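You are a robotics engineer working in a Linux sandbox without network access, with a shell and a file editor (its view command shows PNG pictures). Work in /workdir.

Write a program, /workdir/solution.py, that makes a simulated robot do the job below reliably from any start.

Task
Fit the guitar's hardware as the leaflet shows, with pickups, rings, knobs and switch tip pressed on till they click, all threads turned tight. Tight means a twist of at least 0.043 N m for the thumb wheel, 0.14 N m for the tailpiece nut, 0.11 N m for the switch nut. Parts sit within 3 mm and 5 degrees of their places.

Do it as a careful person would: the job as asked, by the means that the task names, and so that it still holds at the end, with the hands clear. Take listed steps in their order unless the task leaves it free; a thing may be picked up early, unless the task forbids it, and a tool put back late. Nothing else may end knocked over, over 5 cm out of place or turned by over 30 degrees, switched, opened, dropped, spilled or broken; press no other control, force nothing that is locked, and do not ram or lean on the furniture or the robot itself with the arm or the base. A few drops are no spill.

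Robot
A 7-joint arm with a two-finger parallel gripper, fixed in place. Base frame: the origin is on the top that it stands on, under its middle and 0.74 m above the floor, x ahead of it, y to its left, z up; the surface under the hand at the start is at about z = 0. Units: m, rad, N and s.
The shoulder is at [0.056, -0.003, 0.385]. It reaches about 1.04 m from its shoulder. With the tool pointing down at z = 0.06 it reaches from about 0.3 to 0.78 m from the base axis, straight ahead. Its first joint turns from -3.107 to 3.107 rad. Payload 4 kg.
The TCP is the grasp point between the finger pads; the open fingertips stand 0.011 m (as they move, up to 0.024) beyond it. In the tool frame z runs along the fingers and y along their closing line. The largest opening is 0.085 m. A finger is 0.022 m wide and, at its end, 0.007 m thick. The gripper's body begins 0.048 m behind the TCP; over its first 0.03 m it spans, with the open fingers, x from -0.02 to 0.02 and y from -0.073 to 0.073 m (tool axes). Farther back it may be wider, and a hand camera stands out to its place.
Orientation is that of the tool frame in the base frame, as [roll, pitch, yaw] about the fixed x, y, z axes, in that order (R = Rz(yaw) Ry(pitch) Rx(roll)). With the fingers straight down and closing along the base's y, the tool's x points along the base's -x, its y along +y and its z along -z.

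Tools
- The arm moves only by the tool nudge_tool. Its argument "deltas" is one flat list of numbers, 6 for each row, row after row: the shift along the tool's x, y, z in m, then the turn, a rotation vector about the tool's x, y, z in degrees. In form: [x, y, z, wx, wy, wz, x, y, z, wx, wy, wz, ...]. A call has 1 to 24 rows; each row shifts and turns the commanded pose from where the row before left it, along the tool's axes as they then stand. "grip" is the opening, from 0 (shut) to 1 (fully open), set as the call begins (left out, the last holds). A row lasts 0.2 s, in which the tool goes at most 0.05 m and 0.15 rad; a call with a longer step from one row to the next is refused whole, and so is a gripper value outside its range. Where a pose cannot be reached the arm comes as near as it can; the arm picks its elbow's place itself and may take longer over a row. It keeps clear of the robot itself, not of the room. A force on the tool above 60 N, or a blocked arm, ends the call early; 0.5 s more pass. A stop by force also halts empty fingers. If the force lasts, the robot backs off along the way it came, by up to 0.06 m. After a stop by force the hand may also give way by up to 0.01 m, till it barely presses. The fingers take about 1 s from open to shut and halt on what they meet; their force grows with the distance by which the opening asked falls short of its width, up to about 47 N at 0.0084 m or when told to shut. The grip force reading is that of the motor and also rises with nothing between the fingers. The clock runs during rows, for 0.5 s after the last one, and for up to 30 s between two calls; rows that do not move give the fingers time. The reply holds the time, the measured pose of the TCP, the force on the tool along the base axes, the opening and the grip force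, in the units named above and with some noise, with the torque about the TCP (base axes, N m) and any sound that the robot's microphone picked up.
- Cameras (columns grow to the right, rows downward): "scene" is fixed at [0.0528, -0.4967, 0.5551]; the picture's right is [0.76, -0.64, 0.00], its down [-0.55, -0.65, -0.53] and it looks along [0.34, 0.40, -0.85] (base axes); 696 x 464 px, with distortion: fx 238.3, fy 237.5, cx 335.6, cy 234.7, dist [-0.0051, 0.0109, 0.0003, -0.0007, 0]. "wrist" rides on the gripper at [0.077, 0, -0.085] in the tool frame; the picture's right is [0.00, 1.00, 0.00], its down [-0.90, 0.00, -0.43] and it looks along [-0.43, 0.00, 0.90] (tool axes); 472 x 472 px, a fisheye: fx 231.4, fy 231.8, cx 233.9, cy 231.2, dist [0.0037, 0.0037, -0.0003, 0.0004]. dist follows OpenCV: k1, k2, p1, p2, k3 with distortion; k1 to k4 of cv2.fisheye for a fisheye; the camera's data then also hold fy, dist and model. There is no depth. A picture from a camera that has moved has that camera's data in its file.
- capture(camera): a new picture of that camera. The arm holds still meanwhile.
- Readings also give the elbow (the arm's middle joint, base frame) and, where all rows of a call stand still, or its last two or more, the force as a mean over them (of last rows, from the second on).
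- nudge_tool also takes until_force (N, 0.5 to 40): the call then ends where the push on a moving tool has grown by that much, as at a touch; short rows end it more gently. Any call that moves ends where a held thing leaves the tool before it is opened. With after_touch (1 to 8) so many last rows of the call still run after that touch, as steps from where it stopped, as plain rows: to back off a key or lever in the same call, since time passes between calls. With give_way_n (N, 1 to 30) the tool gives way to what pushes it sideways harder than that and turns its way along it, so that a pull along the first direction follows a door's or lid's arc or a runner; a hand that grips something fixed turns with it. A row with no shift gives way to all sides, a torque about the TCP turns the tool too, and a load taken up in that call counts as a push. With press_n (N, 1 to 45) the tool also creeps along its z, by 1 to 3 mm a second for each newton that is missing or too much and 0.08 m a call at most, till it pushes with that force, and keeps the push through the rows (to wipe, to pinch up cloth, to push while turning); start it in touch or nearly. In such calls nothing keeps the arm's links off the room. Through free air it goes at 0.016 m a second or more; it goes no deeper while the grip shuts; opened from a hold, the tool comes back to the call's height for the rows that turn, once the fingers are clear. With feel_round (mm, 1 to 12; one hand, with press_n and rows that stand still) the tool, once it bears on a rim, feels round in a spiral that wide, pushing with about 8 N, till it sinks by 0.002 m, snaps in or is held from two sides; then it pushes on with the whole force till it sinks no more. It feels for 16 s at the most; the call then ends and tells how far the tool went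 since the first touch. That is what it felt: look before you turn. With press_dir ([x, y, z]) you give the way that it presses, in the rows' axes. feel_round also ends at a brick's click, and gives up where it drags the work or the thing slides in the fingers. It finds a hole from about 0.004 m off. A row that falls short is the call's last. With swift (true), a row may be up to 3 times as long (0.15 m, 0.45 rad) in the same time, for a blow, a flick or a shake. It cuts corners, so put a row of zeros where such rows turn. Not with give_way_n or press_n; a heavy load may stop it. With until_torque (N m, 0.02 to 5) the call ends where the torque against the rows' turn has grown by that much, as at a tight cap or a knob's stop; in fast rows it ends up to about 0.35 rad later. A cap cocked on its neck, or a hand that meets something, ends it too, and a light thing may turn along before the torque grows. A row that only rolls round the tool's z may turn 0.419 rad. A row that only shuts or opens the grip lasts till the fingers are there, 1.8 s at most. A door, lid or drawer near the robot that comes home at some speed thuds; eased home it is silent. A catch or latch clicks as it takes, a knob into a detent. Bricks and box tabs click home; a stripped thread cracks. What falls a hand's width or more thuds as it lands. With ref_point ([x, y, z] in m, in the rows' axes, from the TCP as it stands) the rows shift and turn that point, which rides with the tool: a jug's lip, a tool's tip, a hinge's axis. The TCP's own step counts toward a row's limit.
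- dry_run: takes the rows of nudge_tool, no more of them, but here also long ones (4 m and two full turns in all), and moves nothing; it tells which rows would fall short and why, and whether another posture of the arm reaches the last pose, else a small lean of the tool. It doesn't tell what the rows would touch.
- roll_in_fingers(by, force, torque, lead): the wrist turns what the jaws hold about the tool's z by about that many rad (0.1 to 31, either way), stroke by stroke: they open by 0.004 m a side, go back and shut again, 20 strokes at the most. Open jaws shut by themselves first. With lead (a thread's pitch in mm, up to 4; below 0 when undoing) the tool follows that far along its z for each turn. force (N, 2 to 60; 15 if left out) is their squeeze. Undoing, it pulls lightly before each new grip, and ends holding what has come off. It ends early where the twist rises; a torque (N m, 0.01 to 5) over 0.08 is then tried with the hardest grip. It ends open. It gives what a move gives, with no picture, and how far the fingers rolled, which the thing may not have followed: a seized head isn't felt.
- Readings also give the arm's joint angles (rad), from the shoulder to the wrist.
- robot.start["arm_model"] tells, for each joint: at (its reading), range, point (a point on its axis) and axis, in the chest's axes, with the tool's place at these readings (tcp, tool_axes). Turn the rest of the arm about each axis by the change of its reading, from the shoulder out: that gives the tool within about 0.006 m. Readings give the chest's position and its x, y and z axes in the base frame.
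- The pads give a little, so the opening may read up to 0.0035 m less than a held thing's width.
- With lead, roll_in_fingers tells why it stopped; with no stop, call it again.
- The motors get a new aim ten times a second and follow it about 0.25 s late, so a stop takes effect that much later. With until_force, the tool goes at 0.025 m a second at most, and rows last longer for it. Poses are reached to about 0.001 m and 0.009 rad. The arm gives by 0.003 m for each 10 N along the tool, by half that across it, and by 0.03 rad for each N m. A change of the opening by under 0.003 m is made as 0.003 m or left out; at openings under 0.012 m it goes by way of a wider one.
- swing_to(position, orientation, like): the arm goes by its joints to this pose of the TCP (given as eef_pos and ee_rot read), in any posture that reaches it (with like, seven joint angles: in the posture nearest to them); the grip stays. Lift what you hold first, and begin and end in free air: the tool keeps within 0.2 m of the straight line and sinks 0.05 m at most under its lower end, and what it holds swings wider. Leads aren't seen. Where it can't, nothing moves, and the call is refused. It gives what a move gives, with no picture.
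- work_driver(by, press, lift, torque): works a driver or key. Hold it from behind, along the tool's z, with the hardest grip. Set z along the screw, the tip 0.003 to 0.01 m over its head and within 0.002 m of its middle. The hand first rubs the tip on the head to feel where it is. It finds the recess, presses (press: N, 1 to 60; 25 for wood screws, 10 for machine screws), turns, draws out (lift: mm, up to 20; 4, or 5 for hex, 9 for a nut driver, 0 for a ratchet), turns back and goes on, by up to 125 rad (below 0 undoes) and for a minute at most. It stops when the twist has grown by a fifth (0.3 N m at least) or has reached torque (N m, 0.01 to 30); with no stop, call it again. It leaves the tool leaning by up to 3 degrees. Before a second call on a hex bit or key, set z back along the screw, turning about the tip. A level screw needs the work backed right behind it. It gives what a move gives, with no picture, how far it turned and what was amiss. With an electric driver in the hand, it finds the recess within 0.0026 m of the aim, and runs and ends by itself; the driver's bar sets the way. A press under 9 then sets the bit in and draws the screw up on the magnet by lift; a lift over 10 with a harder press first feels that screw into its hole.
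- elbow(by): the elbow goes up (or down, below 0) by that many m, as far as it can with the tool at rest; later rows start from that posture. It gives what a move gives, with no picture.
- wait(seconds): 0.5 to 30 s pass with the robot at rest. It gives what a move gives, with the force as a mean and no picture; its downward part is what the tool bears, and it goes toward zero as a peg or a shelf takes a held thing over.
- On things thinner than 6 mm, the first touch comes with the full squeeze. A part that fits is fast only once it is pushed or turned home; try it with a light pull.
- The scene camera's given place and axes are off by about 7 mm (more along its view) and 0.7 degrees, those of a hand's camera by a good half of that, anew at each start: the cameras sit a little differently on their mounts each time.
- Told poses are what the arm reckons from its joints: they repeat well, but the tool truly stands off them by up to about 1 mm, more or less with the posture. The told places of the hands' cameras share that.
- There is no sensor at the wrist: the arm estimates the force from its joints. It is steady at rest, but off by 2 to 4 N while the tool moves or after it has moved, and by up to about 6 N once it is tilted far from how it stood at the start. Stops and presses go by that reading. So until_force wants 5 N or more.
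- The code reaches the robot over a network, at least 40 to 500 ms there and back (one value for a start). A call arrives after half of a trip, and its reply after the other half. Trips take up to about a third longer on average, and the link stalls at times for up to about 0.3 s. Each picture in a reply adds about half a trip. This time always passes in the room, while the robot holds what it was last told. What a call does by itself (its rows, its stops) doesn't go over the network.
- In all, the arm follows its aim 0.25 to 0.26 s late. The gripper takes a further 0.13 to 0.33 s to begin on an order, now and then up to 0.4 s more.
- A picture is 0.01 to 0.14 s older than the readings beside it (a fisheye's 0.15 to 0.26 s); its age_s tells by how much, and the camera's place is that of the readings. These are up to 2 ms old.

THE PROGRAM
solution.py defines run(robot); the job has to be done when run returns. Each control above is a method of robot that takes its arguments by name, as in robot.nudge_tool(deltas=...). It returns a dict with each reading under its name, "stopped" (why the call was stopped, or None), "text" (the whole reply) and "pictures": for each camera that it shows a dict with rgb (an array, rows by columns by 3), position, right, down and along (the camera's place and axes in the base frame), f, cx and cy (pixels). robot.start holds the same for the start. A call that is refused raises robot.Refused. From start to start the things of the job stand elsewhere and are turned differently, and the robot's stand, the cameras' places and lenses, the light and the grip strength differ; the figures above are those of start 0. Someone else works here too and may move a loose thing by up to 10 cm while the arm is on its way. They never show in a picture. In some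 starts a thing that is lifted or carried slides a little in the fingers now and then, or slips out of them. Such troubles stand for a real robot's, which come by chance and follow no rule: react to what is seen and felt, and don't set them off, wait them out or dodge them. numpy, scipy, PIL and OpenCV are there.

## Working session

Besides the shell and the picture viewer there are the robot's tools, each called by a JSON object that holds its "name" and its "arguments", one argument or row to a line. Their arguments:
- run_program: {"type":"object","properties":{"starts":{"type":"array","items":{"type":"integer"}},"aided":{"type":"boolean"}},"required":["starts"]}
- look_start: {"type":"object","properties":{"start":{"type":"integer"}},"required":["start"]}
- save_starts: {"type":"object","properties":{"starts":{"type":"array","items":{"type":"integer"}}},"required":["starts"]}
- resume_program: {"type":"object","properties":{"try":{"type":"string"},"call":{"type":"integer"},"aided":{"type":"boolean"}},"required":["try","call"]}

Start 0 reads:
time: 0.0
eef_pos: [0.2811, -0.3637, 0.3642]
ee_rot: [-3.14, 0.0, -3.142]
contact_force: [0.0, 0.0, 0.0]
torque: [0.0, 0.0, 0.0]
opening: 0.085
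finger_force: 0.1
joint angles: [-0.974, 0.316, 0.072, 1.616, -0.023, 1.21, -2.091]
elbow: [0.1291, -0.112, 0.785]
chest position: [0.0001, -0.0001, 0.3847]
chest axes: [[1.0, 0.0004, 0.0], [-0.0004, 1.0, 0.0], [0.0, 0.0, 1.0]]
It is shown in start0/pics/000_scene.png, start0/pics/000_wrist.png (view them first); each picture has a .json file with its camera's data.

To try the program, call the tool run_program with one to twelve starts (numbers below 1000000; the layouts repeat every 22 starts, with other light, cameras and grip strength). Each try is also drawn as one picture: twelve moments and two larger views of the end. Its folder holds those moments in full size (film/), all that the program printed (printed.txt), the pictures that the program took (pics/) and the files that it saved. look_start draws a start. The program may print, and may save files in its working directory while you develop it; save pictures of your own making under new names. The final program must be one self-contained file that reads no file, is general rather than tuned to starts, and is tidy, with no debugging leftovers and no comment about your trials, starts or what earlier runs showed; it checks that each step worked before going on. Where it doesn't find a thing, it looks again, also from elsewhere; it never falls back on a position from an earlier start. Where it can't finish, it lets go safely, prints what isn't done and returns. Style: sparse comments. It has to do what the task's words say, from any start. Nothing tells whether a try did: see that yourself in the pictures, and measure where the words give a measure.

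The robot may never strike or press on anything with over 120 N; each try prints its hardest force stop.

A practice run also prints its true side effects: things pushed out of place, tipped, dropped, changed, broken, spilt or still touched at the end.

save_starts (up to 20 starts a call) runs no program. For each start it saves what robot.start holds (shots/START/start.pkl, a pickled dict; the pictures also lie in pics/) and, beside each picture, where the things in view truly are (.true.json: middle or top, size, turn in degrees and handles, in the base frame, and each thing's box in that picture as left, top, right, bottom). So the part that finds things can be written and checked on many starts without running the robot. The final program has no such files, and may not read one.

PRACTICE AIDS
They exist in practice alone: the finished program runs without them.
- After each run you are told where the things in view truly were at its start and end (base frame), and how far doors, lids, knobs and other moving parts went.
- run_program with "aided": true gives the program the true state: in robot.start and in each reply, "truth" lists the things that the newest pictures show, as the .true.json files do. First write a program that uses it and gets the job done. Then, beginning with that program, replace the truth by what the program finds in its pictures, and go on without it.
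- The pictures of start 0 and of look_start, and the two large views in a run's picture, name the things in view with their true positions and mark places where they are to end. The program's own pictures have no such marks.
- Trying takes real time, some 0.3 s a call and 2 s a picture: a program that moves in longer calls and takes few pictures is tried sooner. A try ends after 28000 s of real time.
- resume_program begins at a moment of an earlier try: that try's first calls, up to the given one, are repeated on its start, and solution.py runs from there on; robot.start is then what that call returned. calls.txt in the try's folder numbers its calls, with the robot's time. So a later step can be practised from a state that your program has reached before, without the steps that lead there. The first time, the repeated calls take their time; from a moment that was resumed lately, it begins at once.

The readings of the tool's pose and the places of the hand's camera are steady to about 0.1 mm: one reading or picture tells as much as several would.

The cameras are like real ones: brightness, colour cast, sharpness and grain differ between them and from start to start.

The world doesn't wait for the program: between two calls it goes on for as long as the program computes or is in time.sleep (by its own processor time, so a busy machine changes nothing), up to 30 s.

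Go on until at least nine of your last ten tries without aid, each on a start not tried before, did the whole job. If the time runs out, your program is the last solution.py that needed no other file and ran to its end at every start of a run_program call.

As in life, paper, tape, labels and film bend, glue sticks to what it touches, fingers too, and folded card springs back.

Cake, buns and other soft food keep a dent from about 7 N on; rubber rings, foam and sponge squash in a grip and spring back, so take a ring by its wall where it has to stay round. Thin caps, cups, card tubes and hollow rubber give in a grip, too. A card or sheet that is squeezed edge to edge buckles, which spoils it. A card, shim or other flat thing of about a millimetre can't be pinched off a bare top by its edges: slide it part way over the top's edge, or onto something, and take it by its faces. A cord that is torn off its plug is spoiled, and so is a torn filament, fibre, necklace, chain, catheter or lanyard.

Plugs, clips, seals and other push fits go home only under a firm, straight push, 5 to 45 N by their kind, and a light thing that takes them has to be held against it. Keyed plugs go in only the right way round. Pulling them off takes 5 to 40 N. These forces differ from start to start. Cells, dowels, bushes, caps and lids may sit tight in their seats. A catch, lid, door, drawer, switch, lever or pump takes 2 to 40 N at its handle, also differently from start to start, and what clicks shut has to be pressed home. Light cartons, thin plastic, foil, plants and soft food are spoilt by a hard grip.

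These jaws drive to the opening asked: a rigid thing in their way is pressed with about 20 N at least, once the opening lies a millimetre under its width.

```bash
cd /workdir && ls -laR . | head -50 && cat start0/pics/*.json; nproc; free -g; python3 -c "import numpy, scipy, cv2, PIL; print(numpy.__version__, scipy.__version__, cv2.__version__, PIL.__version__)"; python3 --version
```

```text
.:
total 16
drwxr-xr-x  4 agent agent 4096 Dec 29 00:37 .
drwxr-xr-x 22 root  root  4096 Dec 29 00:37 ..
drwxr-xr-x  2 agent agent 4096 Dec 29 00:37 pics
drwxr-xr-x  3 agent agent 4096 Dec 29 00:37 start0

./pics:
total 8
drwxr-xr-x 2 agent agent 4096 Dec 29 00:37 .
drwxr-xr-x 4 agent agent 4096 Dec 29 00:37 ..

./start0:
total 12
drwxr-xr-x 3 agent agent 4096 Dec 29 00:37 .
drwxr-xr-x 4 agent agent 4096 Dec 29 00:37 ..
drwxr-xr-x 2 agent agent 4096 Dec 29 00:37 pics

./start0/pics:
total 796
drwxr-xr-x 2 agent agent   4096 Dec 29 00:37 .
drwxr-xr-x 3 agent agent   4096 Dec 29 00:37 ..
-rw-r--r-- 1 agent agent    277 Jan  1  1970 000_scene.json
-rw-r--r-- 1 agent agent 503730 Jan  1  1970 000_scene.png
-rw-r--r-- 1 agent agent    274 Jan  1  1970 000_wrist.json
-rw-r--r-- 1 agent agent 294549 Jan  1  1970 000_wrist.png
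{"position": [0.0528, -0.4967, 0.5551], "right": [0.7648, -0.6442, 0.0], "down": [-0.548, -0.6506, -0.5258], "along": [0.3387, 0.4021, -0.8506], "f": 238.3, "cx": 335.6, "cy": 234.7, "fy": 237.5, "dist": [-0.0051, 0.0109, 0.0003, -0.0007, 0], "model": "radial", "age_s": 0.093}{"position": [0.2047, -0.3641, 0.4489], "right": [-0.0014, 1.0, -0.0011], "down": [0.9027, 0.0017, 0.4302], "along": [0.4302, -0.0003, -0.9027], "f": 231.4, "cx": 233.9, "cy": 231.2, "fy": 231.8, "dist": [0.0037, 0.0037, -0.0003, 0.0004], "model": "fisheye", "age_s": 0.208}2
               total        used        free      shared  buff/cache   available
Mem:               3           0           3           0           0           3
Swap:              0           0           0
2.3.5 1.16.1 4.12.0 12.3.0
Python 3.13.15
```

View /workdir/start0/pics/000_scene.png

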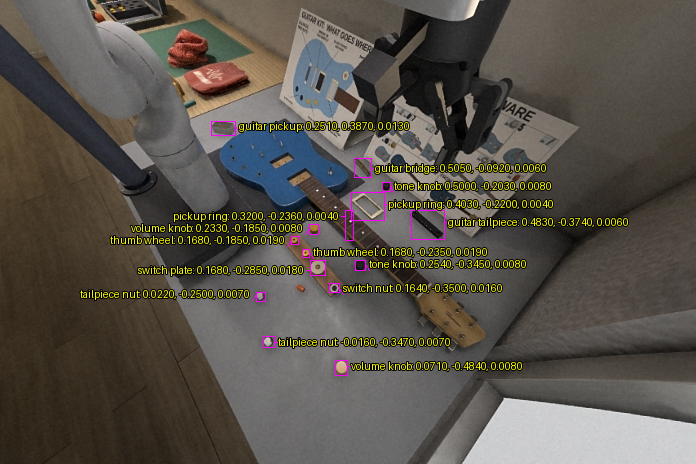

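View /workdir/start0/pics/000_wrist.png

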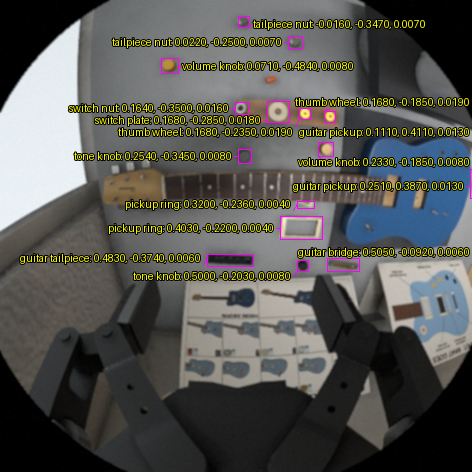

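{"name": "save_starts", "arguments": {
  "starts": [0,1,2,3,4,5,6,7,8,9,10,11,12,13,14,15,16,17,18,19]
}}

```text
shots/0: start.pkl, pics/000_scene.true.json, pics/000_wrist.true.json
shots/1: start.pkl, pics/000_scene.true.json, pics/000_wrist.true.json
shots/2: start.pkl, pics/000_scene.true.json, pics/000_wrist.true.json
shots/3: start.pkl, pics/000_scene.true.json, pics/000_wrist.true.json
shots/4: start.pkl, pics/000_scene.true.json, pics/000_wrist.true.json
shots/5: start.pkl, pics/000_scene.true.json, pics/000_wrist.true.json
shots/6: start.pkl, pics/000_scene.true.json, pics/000_wrist.true.json
shots/7: start.pkl, pics/000_scene.true.json, pics/000_wrist.true.json
shots/8: start.pkl, pics/000_scene.true.json, pics/000_wrist.true.json
shots/9: start.pkl, pics/000_scene.true.json, pics/000_wrist.true.json
shots/10: start.pkl, pics/000_scene.true.json, pics/000_wrist.true.json
shots/11: start.pkl, pics/000_scene.true.json, pics/000_wrist.true.json
shots/12: start.pkl, pics/000_scene.true.json, pics/000_wrist.true.json
shots/13: start.pkl, pics/000_scene.true.json, pics/000_wrist.true.json
shots/14: start.pkl, pics/000_scene.true.json, pics/000_wrist.true.json
shots/15: start.pkl, pics/000_scene.true.json, pics/000_wrist.true.json
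shots/16: start.pkl, pics/000_scene.true.json, pics/000_wrist.true.json
shots/17: start.pkl, pics/000_scene.true.json, pics/000_wrist.true.json
shots/18: start.pkl, pics/000_scene.true.json, pics/000_wrist.true.json
shots/19: start.pkl, pics/000_scene.true.json, pics/000_wrist.true.json
```

{"name": "look_start", "arguments": {
  "start": 1
}}

```text
time: 0.0
eef_pos: [0.4547, 0.1546, 0.3358]
ee_rot: [-3.141, 0.0, -3.14]
contact_force: [0.0, 0.0, 0.0]
torque: [0.0, 0.0, 0.0]
opening: 0.0851
finger_force: 0.2
joint angles: [-0.204, 0.471, -0.843, 1.658, 0.375, 1.182, 2.412]
elbow: [0.2411, -0.045, 0.762]
chest position: [0.0, -0.0, 0.3848]
chest axes: [[1.0, 0.0004, 0.0], [-0.0004, 1.0, 0.0], [0.0, 0.0, 1.0]]
pictures: runs/002_start1/pics/000_scene.png, runs/002_start1/pics/000_wrist.png
```

```bash
cd /workdir && cat shots/0/pics/000_scene.true.json | python3 -m json.tool --compact | head -c 6000; echo; python3 - <<'E'
import pickle
s=pickle.load(open('shots/0/start.pkl','rb'))
for k,v in s.items():
    if k=='pictures':
        for c,p in v.items(): print(c,{a:(b if a!='rgb' else b.shape) for a,b in p.items()})
    else: print(k,v)
E
```

```text
{"time_s":0.0,"things":[{"name":"guitar bridge","centre":[0.505,-0.092,0.006],"size":[0.014,0.088,0.012],"yaw":169.0,"tilt":0,"foot_top_z":[0.0,0.012],"box":[354,158,371,177]},{"name":"guitar tailpiece","centre":[0.483,-0.374,0.006],"size":[0.018,0.102,0.012],"yaw":-3.0,"tilt":0,"foot_top_z":[0.0,0.012],"box":[411,210,444,239]},{"name":"switch plate","centre":[0.168,-0.285,0.018],"size":[0.036,0.036,0.004],"yaw":90.0,"tilt":0,"foot_top_z":[0.016,0.02],"box":[310,260,325,275]},{"name":"guitar pickup","centre":[0.111,0.411,0.013],"size":[0.038,0.07,0.026],"yaw":-80.0,"tilt":0,"foot_top_z":[0.0,0.026]},{"name":"pickup ring","centre":[0.403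,-0.22,0.004],"size":[0.047,0.09,0.008],"yaw":-2.0,"tilt":0,"foot_top_z":[0.0,0.008],"box":[351,192,384,220]},{"name":"guitar pickup","centre":[0.251,0.387,0.013],"size":[0.038,0.07,0.026],"yaw":37.0,"tilt":0,"foot_top_z":[0.0,0.026],"box":[211,121,235,135]},{"name":"pickup ring","centre":[0.32,-0.236,0.004],"size":[0.047,0.09,0.008],"yaw":-20.0,"tilt":0,"foot_top_z":[0.0,0.008],"box":[345,210,353,240]},{"name":"thumb wheel","centre":[0.168,-0.185,0.019],"size":[0.019,0.019,0.006],"yaw":-90.0,"tilt":0,"foot_top_z":[0.016,0.022],"box":[291,236,298,244]},{"name":"tailpiece nut","centre":[0.022,-0.25,0.007],"size":[0.02,0.02,0.013],"yaw":146.0,"tilt":0,"foot_top_z":[0.0,0.013],"box":[256,292,265,301]},{"name":"thumb wheel","centre":[0.168,-0.235,0.019],"size":[0.019,0.019,0.006],"yaw":-90.0,"tilt":0,"foot_top_z":[0.016,0.022],"box":[302,249,309,257]},{"name":"tailpiece nut","centre":[-0.016,-0.347,0.007],"size":[0.02,0.02,0.013],"yaw":6.0,"tilt":0,"foot_top_z":[0.0,0.013],"box":[263,336,274,347]},{"name":"volume knob","centre":[0.233,-0.185,0.008],"size":[0.025,0.025,0.016],"yaw":-90.0,"tilt":0,"foot_top_z":[0.0,0.016],"box":[309,224,318,234]},{"name":"volume knob","centre":[0.071,-0.484,0.008],"size":[0.025,0.025,0.016],"yaw":-124.0,"tilt":0,"foot_top_z":[0.0,0.016],"box":[335,360,347,375]},{"name":"tone knob","centre":[0.5,-0.203,0.008],"size":[0.025,0.025,0.016],"yaw":-100.0,"tilt":0,"foot_top_z":[0.0,0.016],"box":[382,182,390,191]},{"name":"tone knob","centre":[0.254,-0.345,0.008],"size":[0.025,0.025,0.016],"yaw":-55.0,"tilt":0,"foot_top_z":[0.0,0.016],"box":[355,260,365,270]},{"name":"switch nut","centre":[0.164,-0.35,0.016],"size":[0.021,0.021,0.008],"yaw":-92.0,"tilt":28,"foot_top_z":[0.007,0.026],"box":[329,283,339,292]}]}

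stopped None
text time: 0.0
eef_pos: [0.2811, -0.3637, 0.3642]
ee_rot: [-3.14, 0.0, -3.142]
contact_force: [0.0, 0.0, 0.0]
torque: [0.0, 0.0, 0.0]
opening: 0.085
finger_force: 0.1
joint angles: [-0.974, 0.316, 0.072, 1.616, -0.023, 1.21, -2.091]
elbow: [0.1291, -0.112, 0.785]
chest position: [0.0001, -0.0001, 0.3847]
chest axes: [[1.0, 0.0004, 0.0], [-0.0004, 1.0, 0.0], [0.0, 0.0, 1.0]]
time 0.0
eef_pos [0.2811, -0.3637, 0.3642]
ee_rot [-3.14, 0.0, -3.142]
contact_force [0.0, 0.0, 0.0]
torque [0.0, 0.0, 0.0]
opening 0.085
finger_force 0.1
joint angles [-0.974, 0.316, 0.072, 1.616, -0.023, 1.21, -2.091]
elbow [0.1291, -0.112, 0.785]
chest position [0.0001, -0.0001, 0.3847]
chest axes [[1.0, 0.0004, 0.0], [-0.0004, 1.0, 0.0], [0.0, 0.0, 1.0]]
scene {'position': array([ 0.0528, -0.4967,  0.5551]), 'right': array([ 0.7648, -0.6442,  0.    ]), 'down': array([-0.548 , -0.6506, -0.5258]), 'along': array([ 0.3387,  0.4021, -0.8506]), 'f': 238.3, 'cx': 335.6, 'cy': 234.7, 'fy': 237.5, 'dist': array([-0.0051,  0.0109,  0.0003, -0.0007,  0.    ]), 'model': 'radial', 'age_s': 0.093, 'rgb': (464, 696, 3)}
wrist {'position': array([ 0.2047, -0.3641,  0.4489]), 'right': array([-0.0014,  1.    , -0.0011]), 'down': array([0.9027, 0.0017, 0.4302]), 'along': array([ 4.302e-01, -3.000e-04, -9.027e-01]), 'f': 231.4, 'cx': 233.9, 'cy': 231.2, 'fy': 231.8, 'dist': array([ 0.0037,  0.0037, -0.0003,  0.0004]), 'model': 'fisheye', 'age_s': 0.208, 'rgb': (472, 472, 3)}
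arm_model {'at': [-0.97459, 0.31643, 0.07156, 1.61548, -0.02251, 1.21004, -2.0916], 'range': [[-3.05433, 3.05433], [-2.19911, 2.19911], [-3.05433, 3.05433], [0.03491, 2.53073], [-3.05433, 3.05433], [-2.04204, 2.04204], [-3.05433, 3.05433]], 'point': [[0.06, 0.0, -0.1283], [0.0556, -0.003, 0.0], [0.087, -0.0608, 0.2], [0.1293, -0.1117, 0.3998], [0.2317, -0.2778, 0.3261], [0.2811, -0.3638, 0.2888], [0.2811, -0.3638, 0.1213]], 'axis': [[0.0, 0.0, 1.0], [0.8274, 0.5616, 0.0], [-0.1748, 0.2575, -0.9503], [0.8635, 0.5039, -0.0223], [-0.4649, 0.8122, 0.3525], [0.8677, 0.4971, -0.0011], [0.0007, 0.001, 1.0]], 'slides': [False, False, False, False, False, False, False], 'tcp': [0.281, -0.364, -0.0207], 'tool_axes': [[-1.0, 0.0005, 0.0007], [0.0005, 1.0, -0.001], [-0.0007, -0.001, -1.0]]}
```

View /workdir/runs/002_start1/pics/000_scene.png

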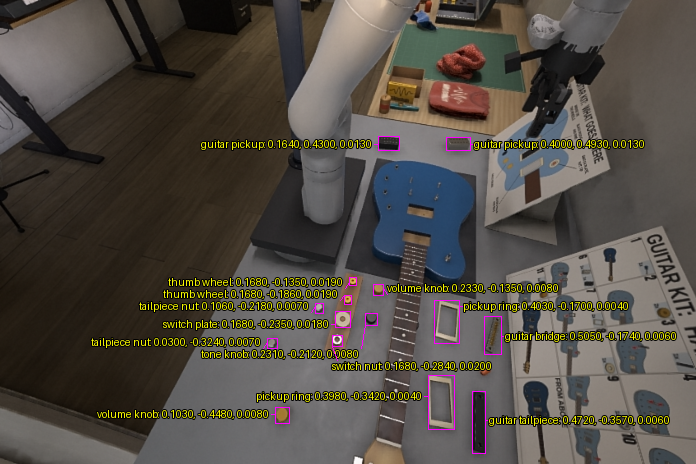

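View /workdir/runs/002_start1/pics/000_wrist.png

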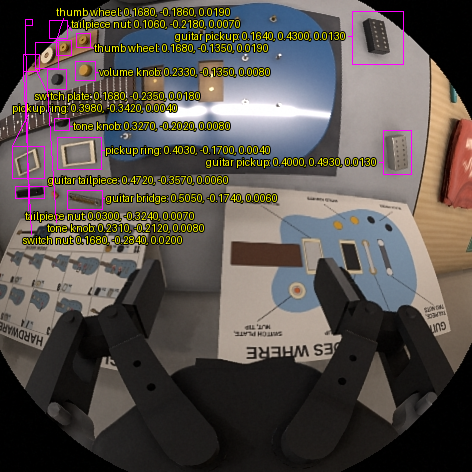

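```bash
cd /workdir && mkdir -p tmp && python3 - <<'E'
import pickle, numpy as np, cv2, json
for cam in ['scene','wrist']:
  for part in range(2):
    ims=[]
    for s in range(part*10,part*10+10):
        st=pickle.load(open(f'shots/{s}/start.pkl','rb'))
        im=st['pictures'][cam]['rgb'][:,:,::-1].copy()
        cv2.putText(im,str(s),(10,30),0,1,(0,255,255),2)
        ims.append(im)
    n=3 if cam=='scene' else 4
    while len(ims)%n: ims.append(np.zeros_like(ims[0]))
    cv2.imwrite(f'tmp/sheet_{cam}{part}.png',np.vstack([np.hstack(ims[i:i+n]) for i in range(0,len(ims),n)]))
for s in range(20):
    st=pickle.load(open(f'shots/{s}/start.pkl','rb'))
    print(s,st['eef_pos'],st['ee_rot'],st['joint angles'],st['chest position'],st['pictures']['scene']['position'],st['pictures']['scene']['rgb'].shape, st['pictures']['wrist']['f'],st['pictures']['wrist']['rgb'].shape, st['pictures']['wrist']['model'])
E
```

```text
0 [0.2811, -0.3637, 0.3642] [-3.14, 0.0, -3.142] [-0.974, 0.316, 0.072, 1.616, -0.023, 1.21, -2.091] [0.0001, -0.0001, 0.3847] [ 0.0528 -0.4967  0.5551] (464, 696, 3) 231.4 (472, 472, 3) fisheye
1 [0.4547, 0.1546, 0.3358] [-3.141, 0.0, -3.14] [-0.204, 0.471, -0.843, 1.658, 0.375, 1.182, 2.412] [0.0, -0.0, 0.3848] [ 0.2187 -0.4953  0.7155] (464, 696, 3) 231.4 (472, 472, 3) fisheye
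2 [0.2678, -0.3285, 0.285] [3.142, 0.0, -3.141] [-0.913, 0.33, 0.127, 1.885, -0.051, 0.93, -2.079] [-0.0, 0.0, 0.3849] [0.4018 0.4964 0.7224] (464, 696, 3) 231.4 (472, 472, 3) fisheye
3 [0.5293, -0.1233, 0.2938] [3.142, 0.001, -3.14] [0.218, 0.597, 0.775, 1.564, -0.443, 1.162, -2.492] [0.0, 0.0001, 0.3848] [0.2213 0.4949 0.5634] (464, 696, 3) 231.4 (472, 472, 3) fisheye
4 [0.4421, -0.2184, 0.3003] [3.142, 0.002, -3.14] [-0.22, 0.429, 0.431, 1.703, -0.202, 1.052, -2.423] [0.0, -0.0002, 0.3848] [0.3999 0.6436 0.5569] (464, 696, 3) 231.4 (472, 472, 3) fisheye
5 [0.4377, -0.2358, 0.3654] [3.141, 0.0, 3.141] [-0.206, 0.379, 0.51, 1.56, -0.19, 1.251, -2.396] [-0.0001, -0.0001, 0.3849] [0.4005 0.4937 0.7169] (464, 696, 3) 231.4 (472, 472, 3) fisheye
6 [0.5085, -0.1914, 0.322] [3.141, 0.0, 3.141] [0.005, 0.543, 0.661, 1.503, -0.346, 1.215, -2.435] [0.0002, -0.0001, 0.3849] [ 0.2224 -0.4965  0.7226] (464, 696, 3) 231.4 (472, 472, 3) fisheye
7 [0.2467, -0.3879, 0.3462] [3.141, 0.0, 3.142] [-1.065, 0.344, 0.086, 1.637, -0.031, 1.162, -1.986] [-0.0, 0.0002, 0.3848] [ 0.4    -0.4967  0.5546] (464, 696, 3) 231.4 (472, 472, 3) fisheye
8 [0.1738, -0.4981, 0.3093] [-3.142, 0.0, -3.14] [-1.354, 0.555, -0.009, 1.419, 0.005, 1.168, -1.796] [-0.0, 0.0001, 0.3848] [ 0.3954 -0.647   0.5635] (464, 696, 3) 231.4 (472, 472, 3) fisheye
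9 [0.4601, -0.2886, 0.3541] [3.139, 0.0, -3.14] [-0.405, 0.487, 0.358, 1.408, -0.173, 1.278, -2.365] [-0.0, 0.0001, 0.385] [ 0.2208 -0.4967  0.562 ] (464, 696, 3) 231.4 (472, 472, 3) fisheye
10 [0.5423, -0.0355, 0.3161] [-3.141, 0.002, 3.142] [0.654, 0.86, 1.445, 1.543, -0.857, 1.492, -2.33] [0.0, -0.0, 0.3848] [ 0.2178 -0.4972  0.5622] (464, 696, 3) 231.4 (472, 472, 3) fisheye
11 [0.5125, -0.0333, 0.3248] [-3.141, 0.002, -3.142] [0.527, 0.529, 0.937, 1.625, -0.449, 1.218, -2.641] [-0.0001, -0.0002, 0.3847] [ 0.2203 -0.6451  0.723 ] (464, 696, 3) 231.4 (472, 472, 3) fisheye
12 [0.3685, -0.2805, 0.3233] [3.141, 0.0, 3.138] [-0.653, 0.337, 0.119, 1.728, -0.044, 1.079, -2.36] [0.0002, 0.0, 0.3847] [ 0.2215 -0.4969  0.5621] (464, 696, 3) 231.4 (472, 472, 3) fisheye
13 [0.294, -0.3525, 0.3474] [3.14, -0.002, -3.14] [-0.942, 0.326, 0.061, 1.656, -0.021, 1.161, -2.131] [0.0002, 0.0002, 0.3846] [ 0.396  -0.4975  0.5554] (464, 696, 3) 231.4 (472, 472, 3) fisheye
14 [0.3194, -0.3547, 0.3644] [3.141, 0.0, 3.142] [-0.904, 0.349, 0.054, 1.567, -0.019, 1.227, -2.18] [-0.0, -0.0, 0.3849] [ 0.2218 -0.4962  0.5626] (464, 696, 3) 231.4 (472, 472, 3) fisheye
15 [0.3798, -0.3886, 0.2805] [3.141, 0.0, -3.141] [-0.845, 0.567, 0.065, 1.499, -0.04, 1.077, -2.224] [-0.0001, -0.0001, 0.3849] [ 0.0531 -0.4971  0.5626] (464, 696, 3) 231.4 (472, 472, 3) fisheye
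16 [0.3625, -0.3222, 0.2606] [-3.142, 0.0, 3.142] [-0.756, 0.469, 0.093, 1.749, -0.052, 0.925, -2.272] [0.0002, 0.0002, 0.3849] [ 0.0522 -0.4968  0.7223] (464, 696, 3) 231.4 (472, 472, 3) fisheye
17 [0.2917, -0.4591, 0.3157] [-3.138, 0.0, 3.141] [-1.087, 0.555, 0.031, 1.4, -0.017, 1.185, -2.023] [0.0001, -0.0001, 0.3848] [0.2184 0.4954 0.7155] (464, 696, 3) 231.4 (472, 472, 3) fisheye
18 [0.5364, 0.0906, 0.362] [3.142, 0.002, -3.14] [-0.342, 0.618, -0.932, 1.395, 0.496, 1.37, 2.546] [0.0, -0.0, 0.3847] [ 0.2198 -0.4953  0.7204] (464, 696, 3) 231.4 (472, 472, 3) fisheye
19 [-0.005, -0.523, 0.2808] [3.14, 0.0, -3.14] [-1.649, 0.618, 0.082, 1.405, -0.054, 1.122, -1.401] [0.0, -0.0001, 0.3848] [ 0.3961 -0.4998  0.5749] (464, 696, 3) 231.4 (472, 472, 3) fisheye
```

View /workdir/tmp/sheet_scene0.png

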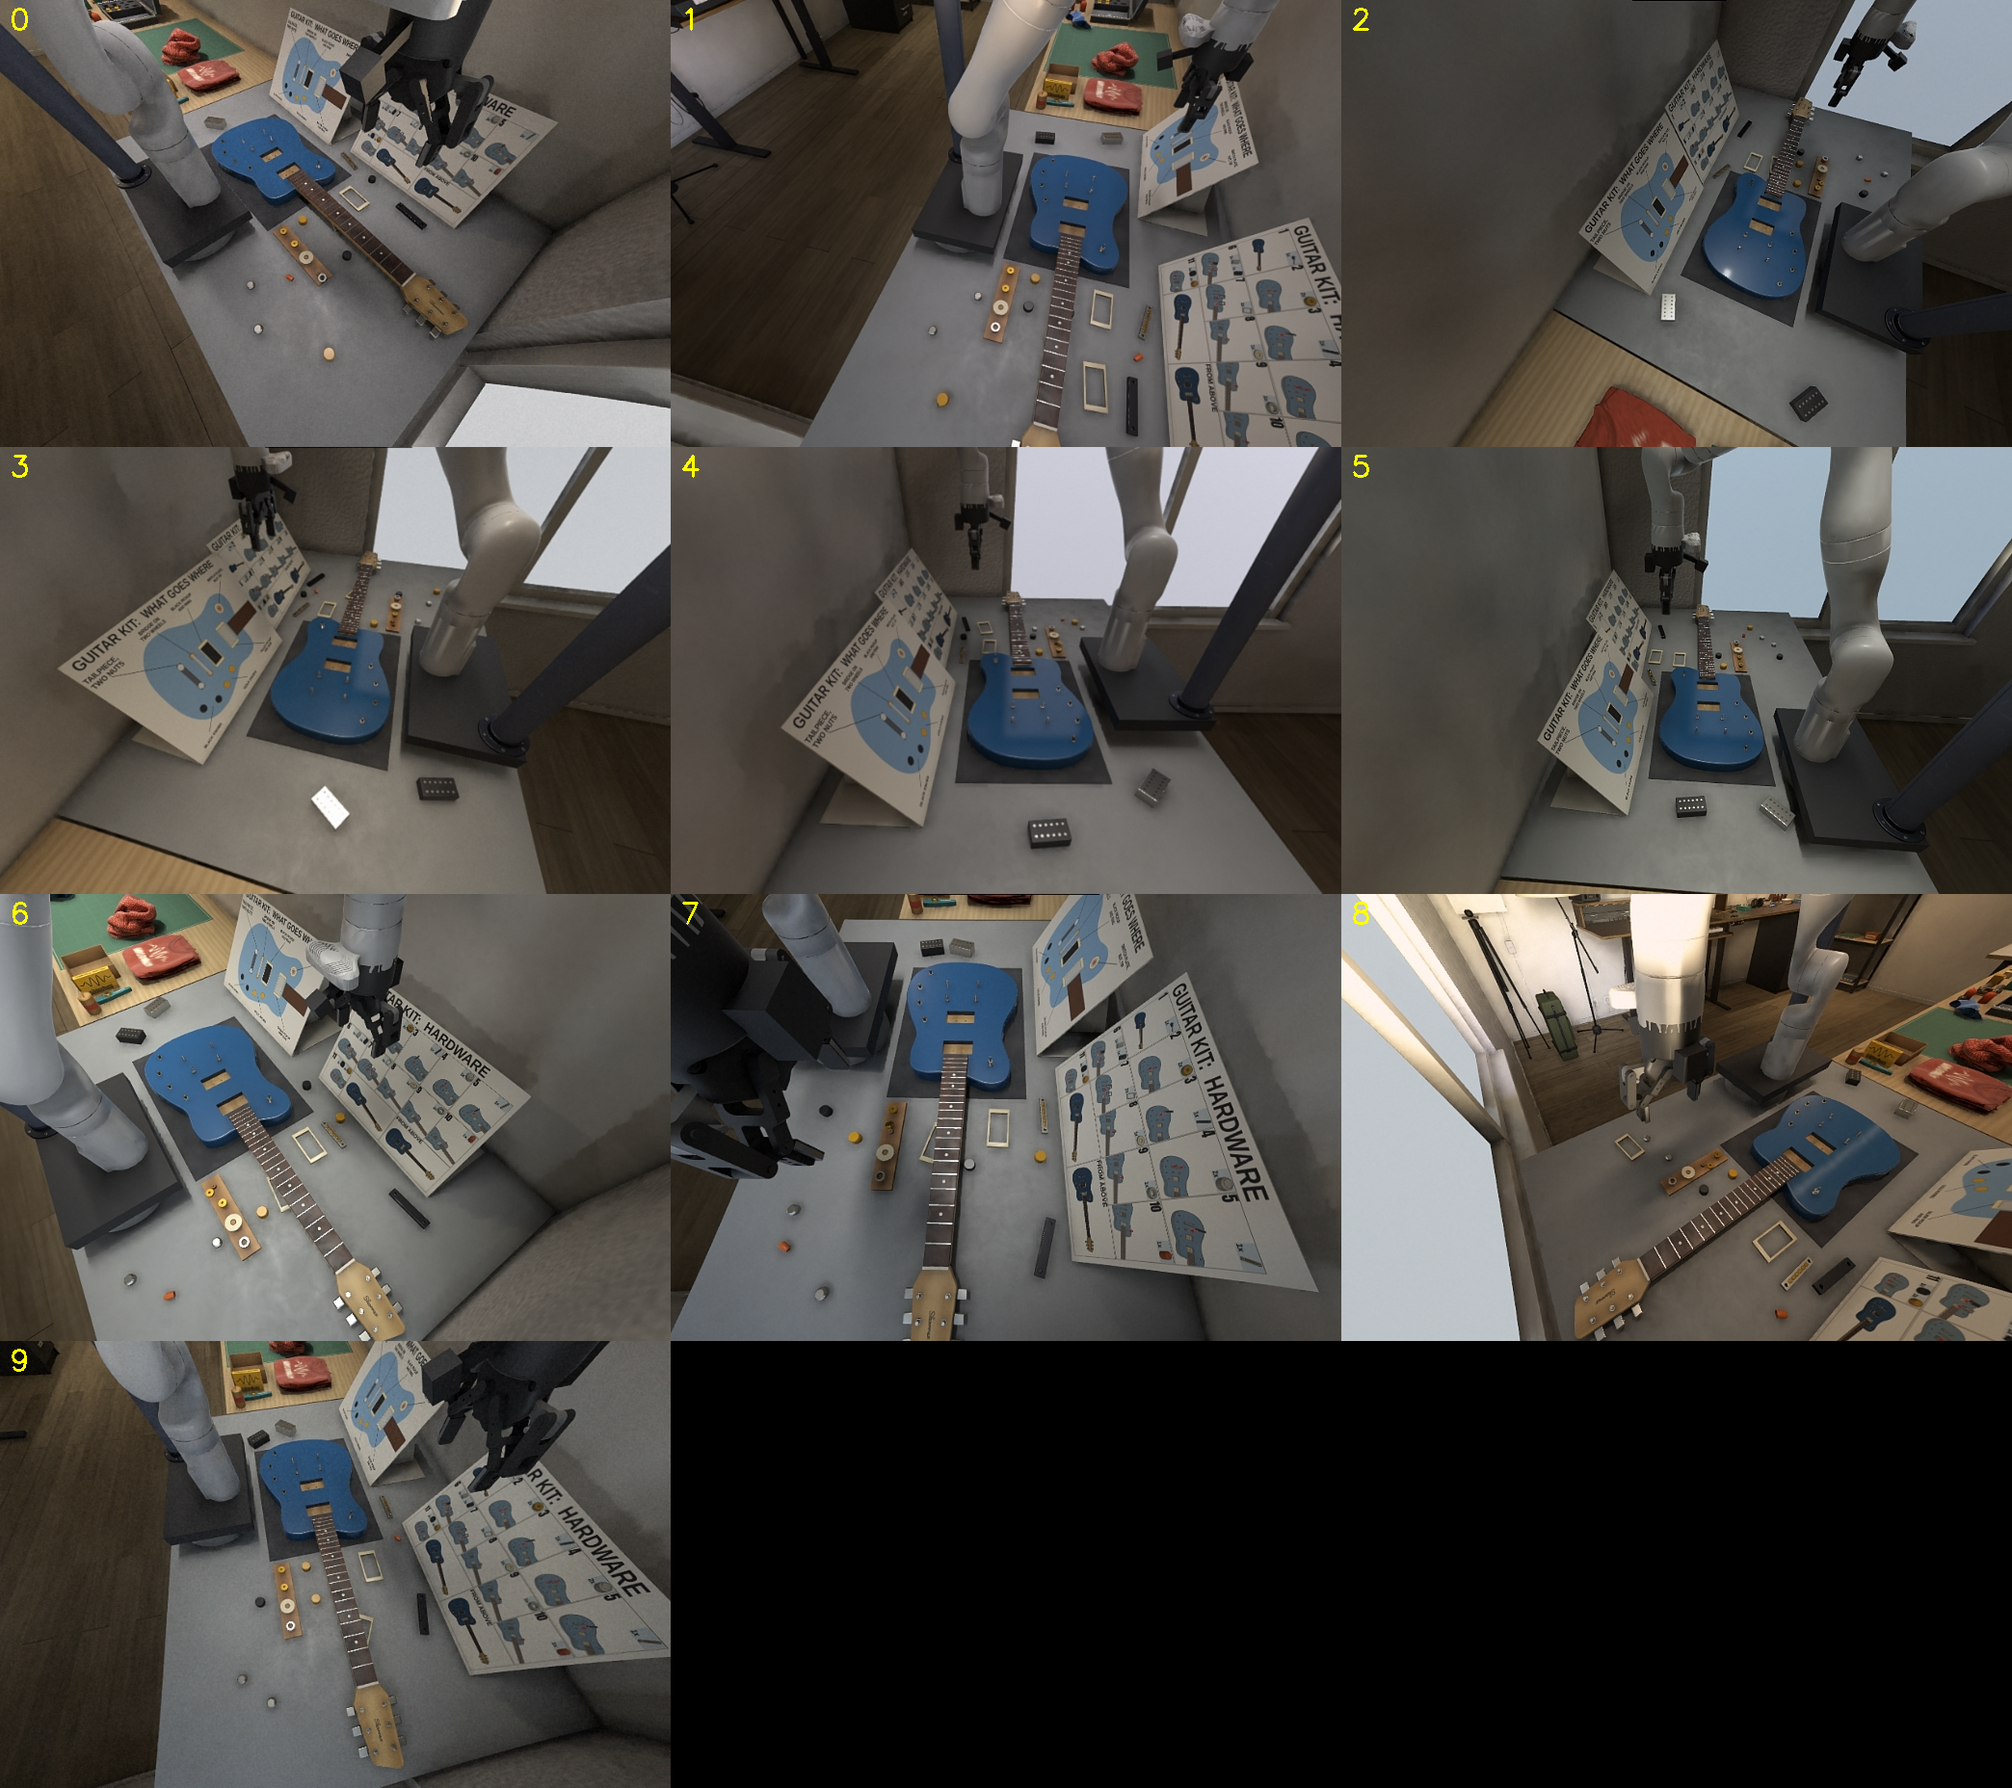

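View /workdir/tmp/sheet_scene1.png

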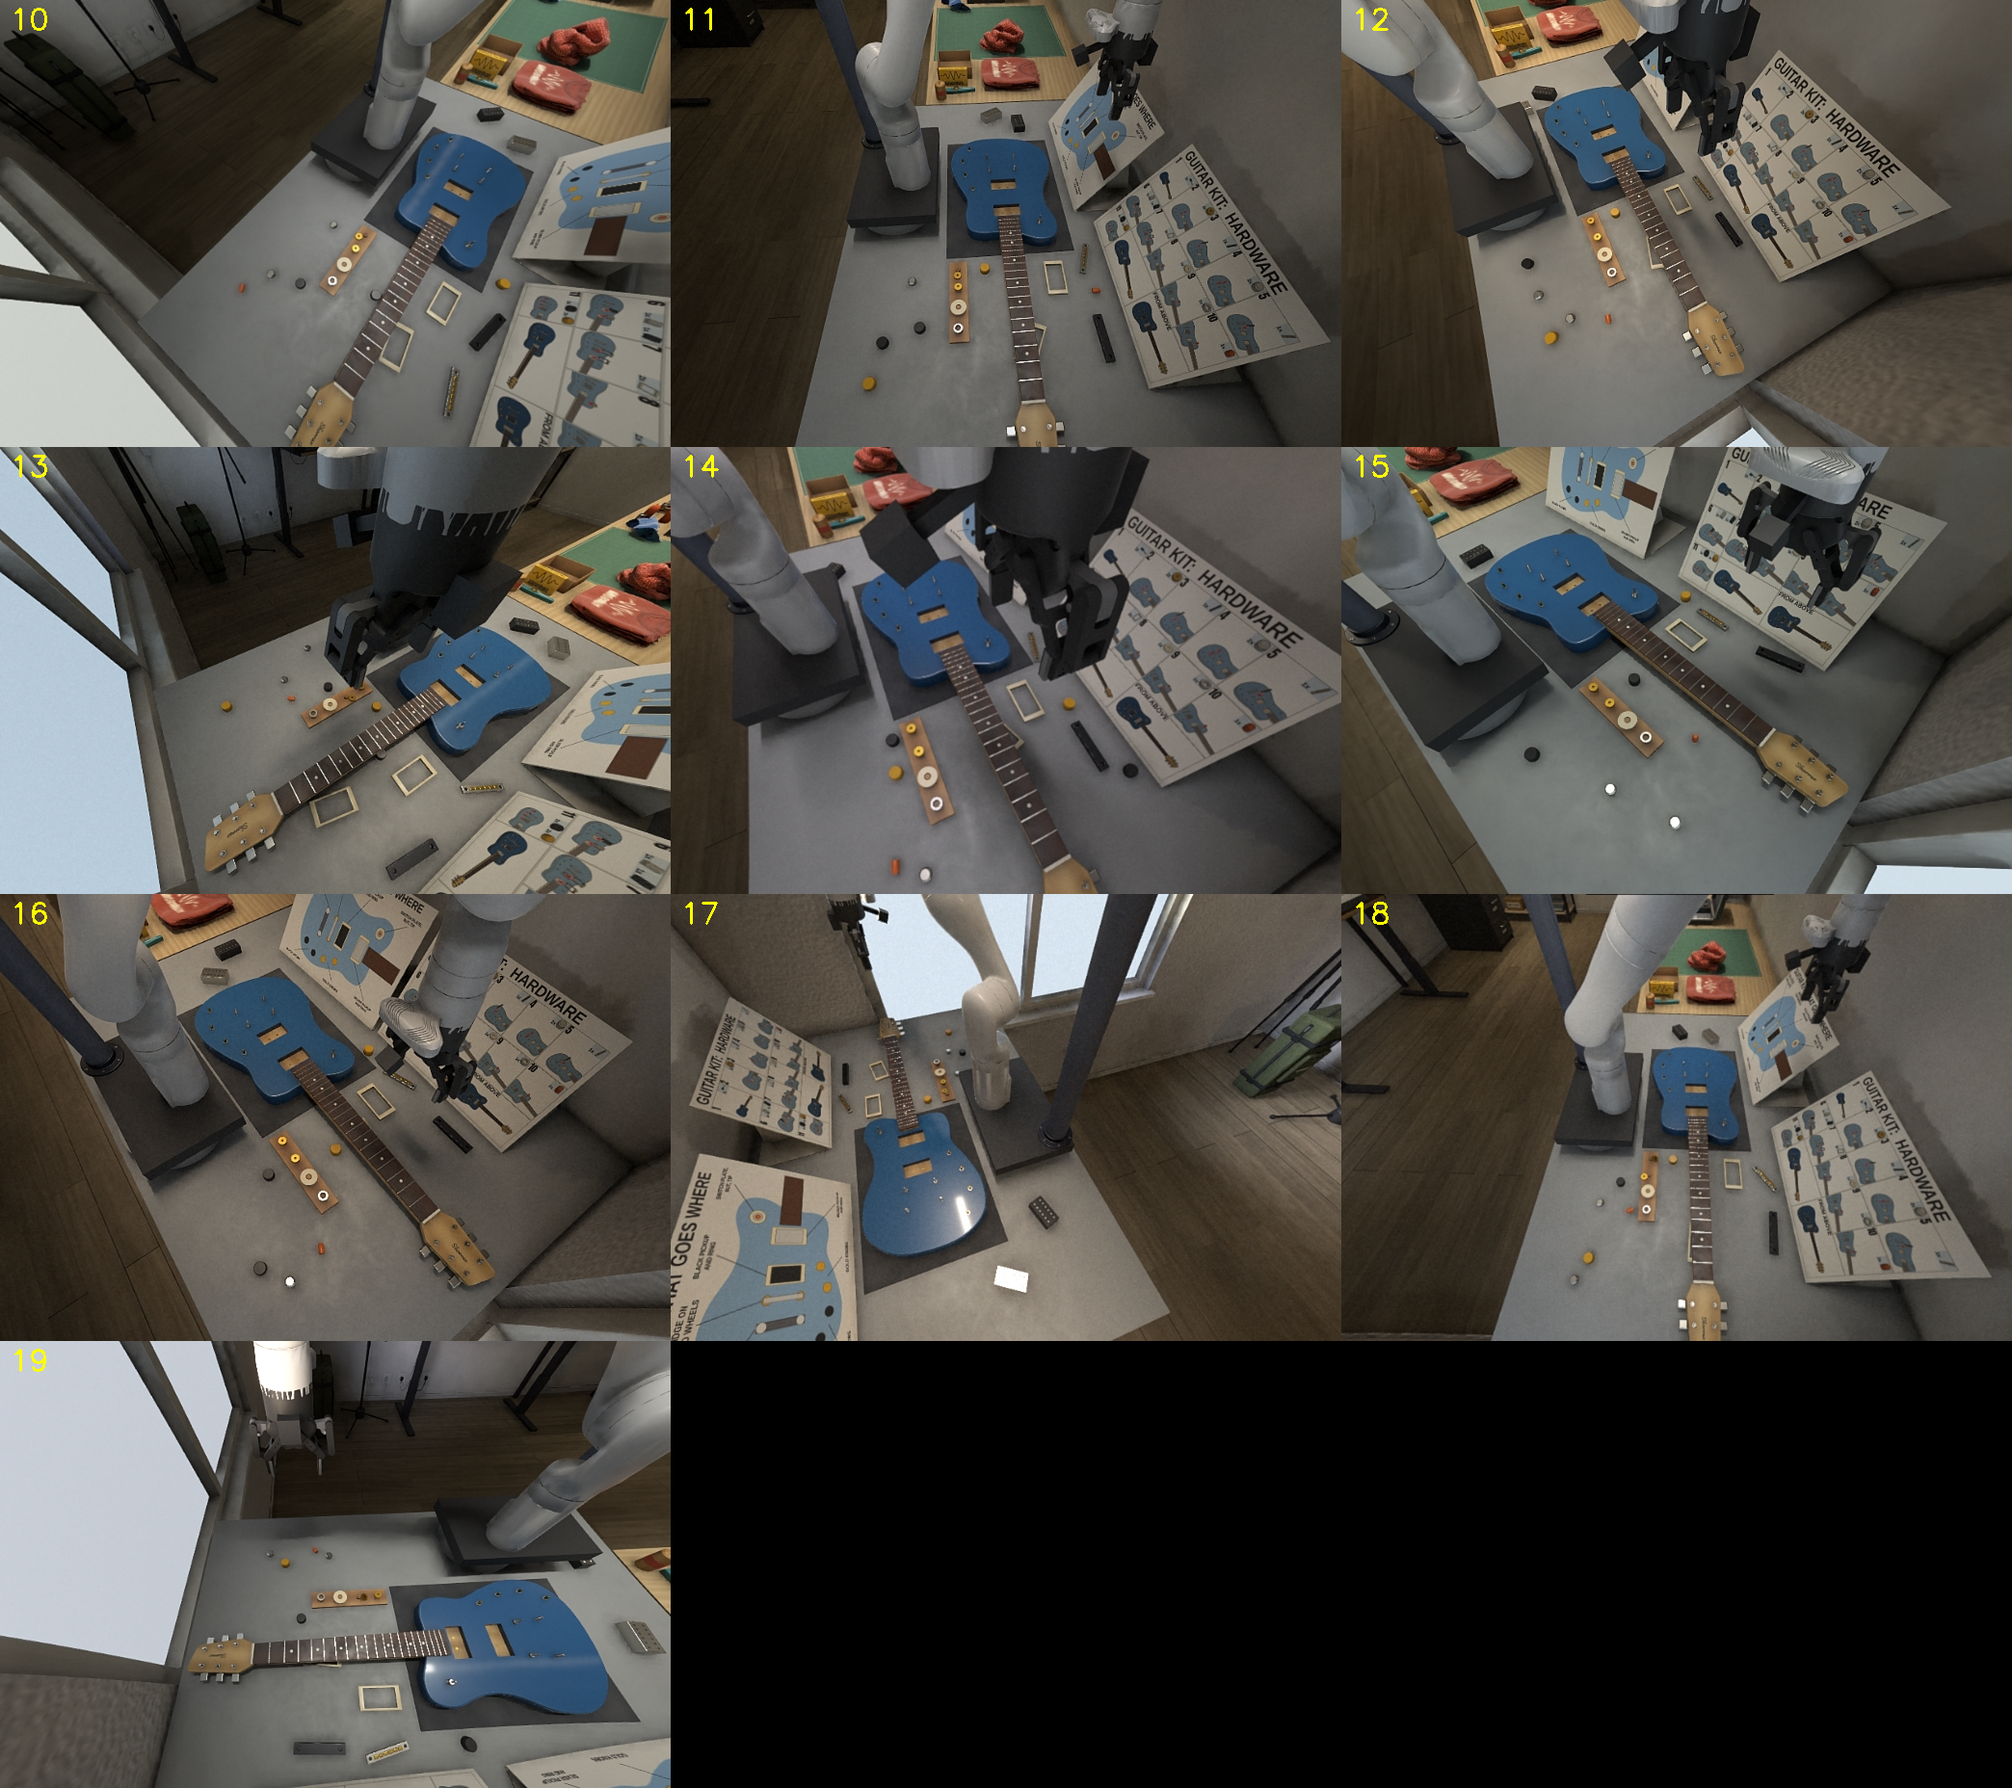

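View /workdir/tmp/sheet_wrist0.png

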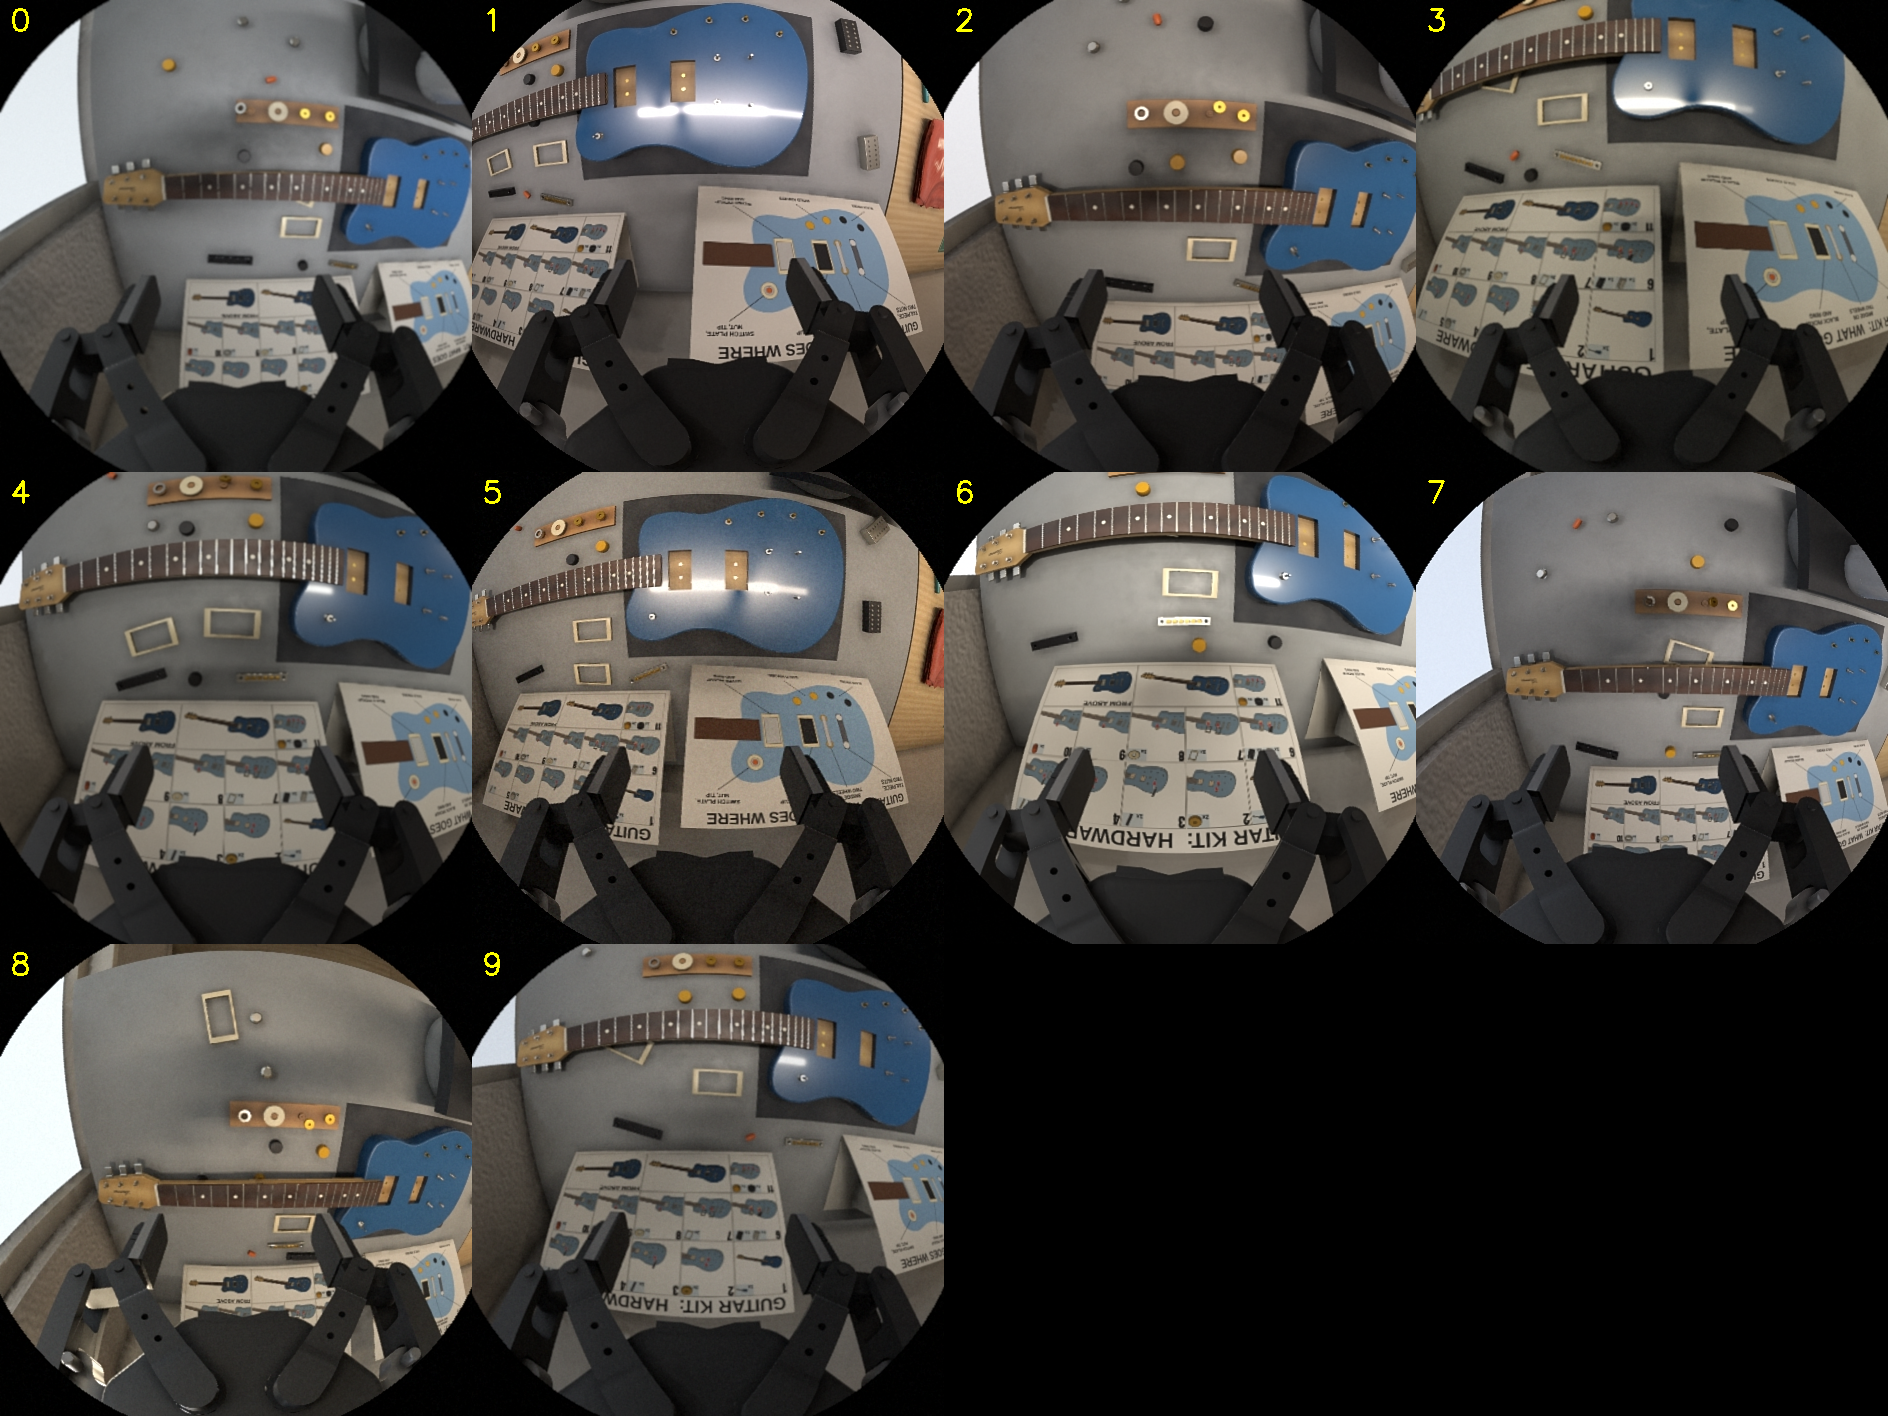

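{"name": "save_starts", "arguments": {
  "starts": [20,21,22,23,44,45]
}}

```text
shots/20: start.pkl, pics/000_scene.true.json, pics/000_wrist.true.json
shots/21: start.pkl, pics/000_scene.true.json, pics/000_wrist.true.json
shots/22: start.pkl, pics/000_scene.true.json, pics/000_wrist.true.json
shots/23: start.pkl, pics/000_scene.true.json, pics/000_wrist.true.json
shots/44: start.pkl, pics/000_scene.true.json, pics/000_wrist.true.json
shots/45: start.pkl, pics/000_scene.true.json, pics/000_wrist.true.json
```

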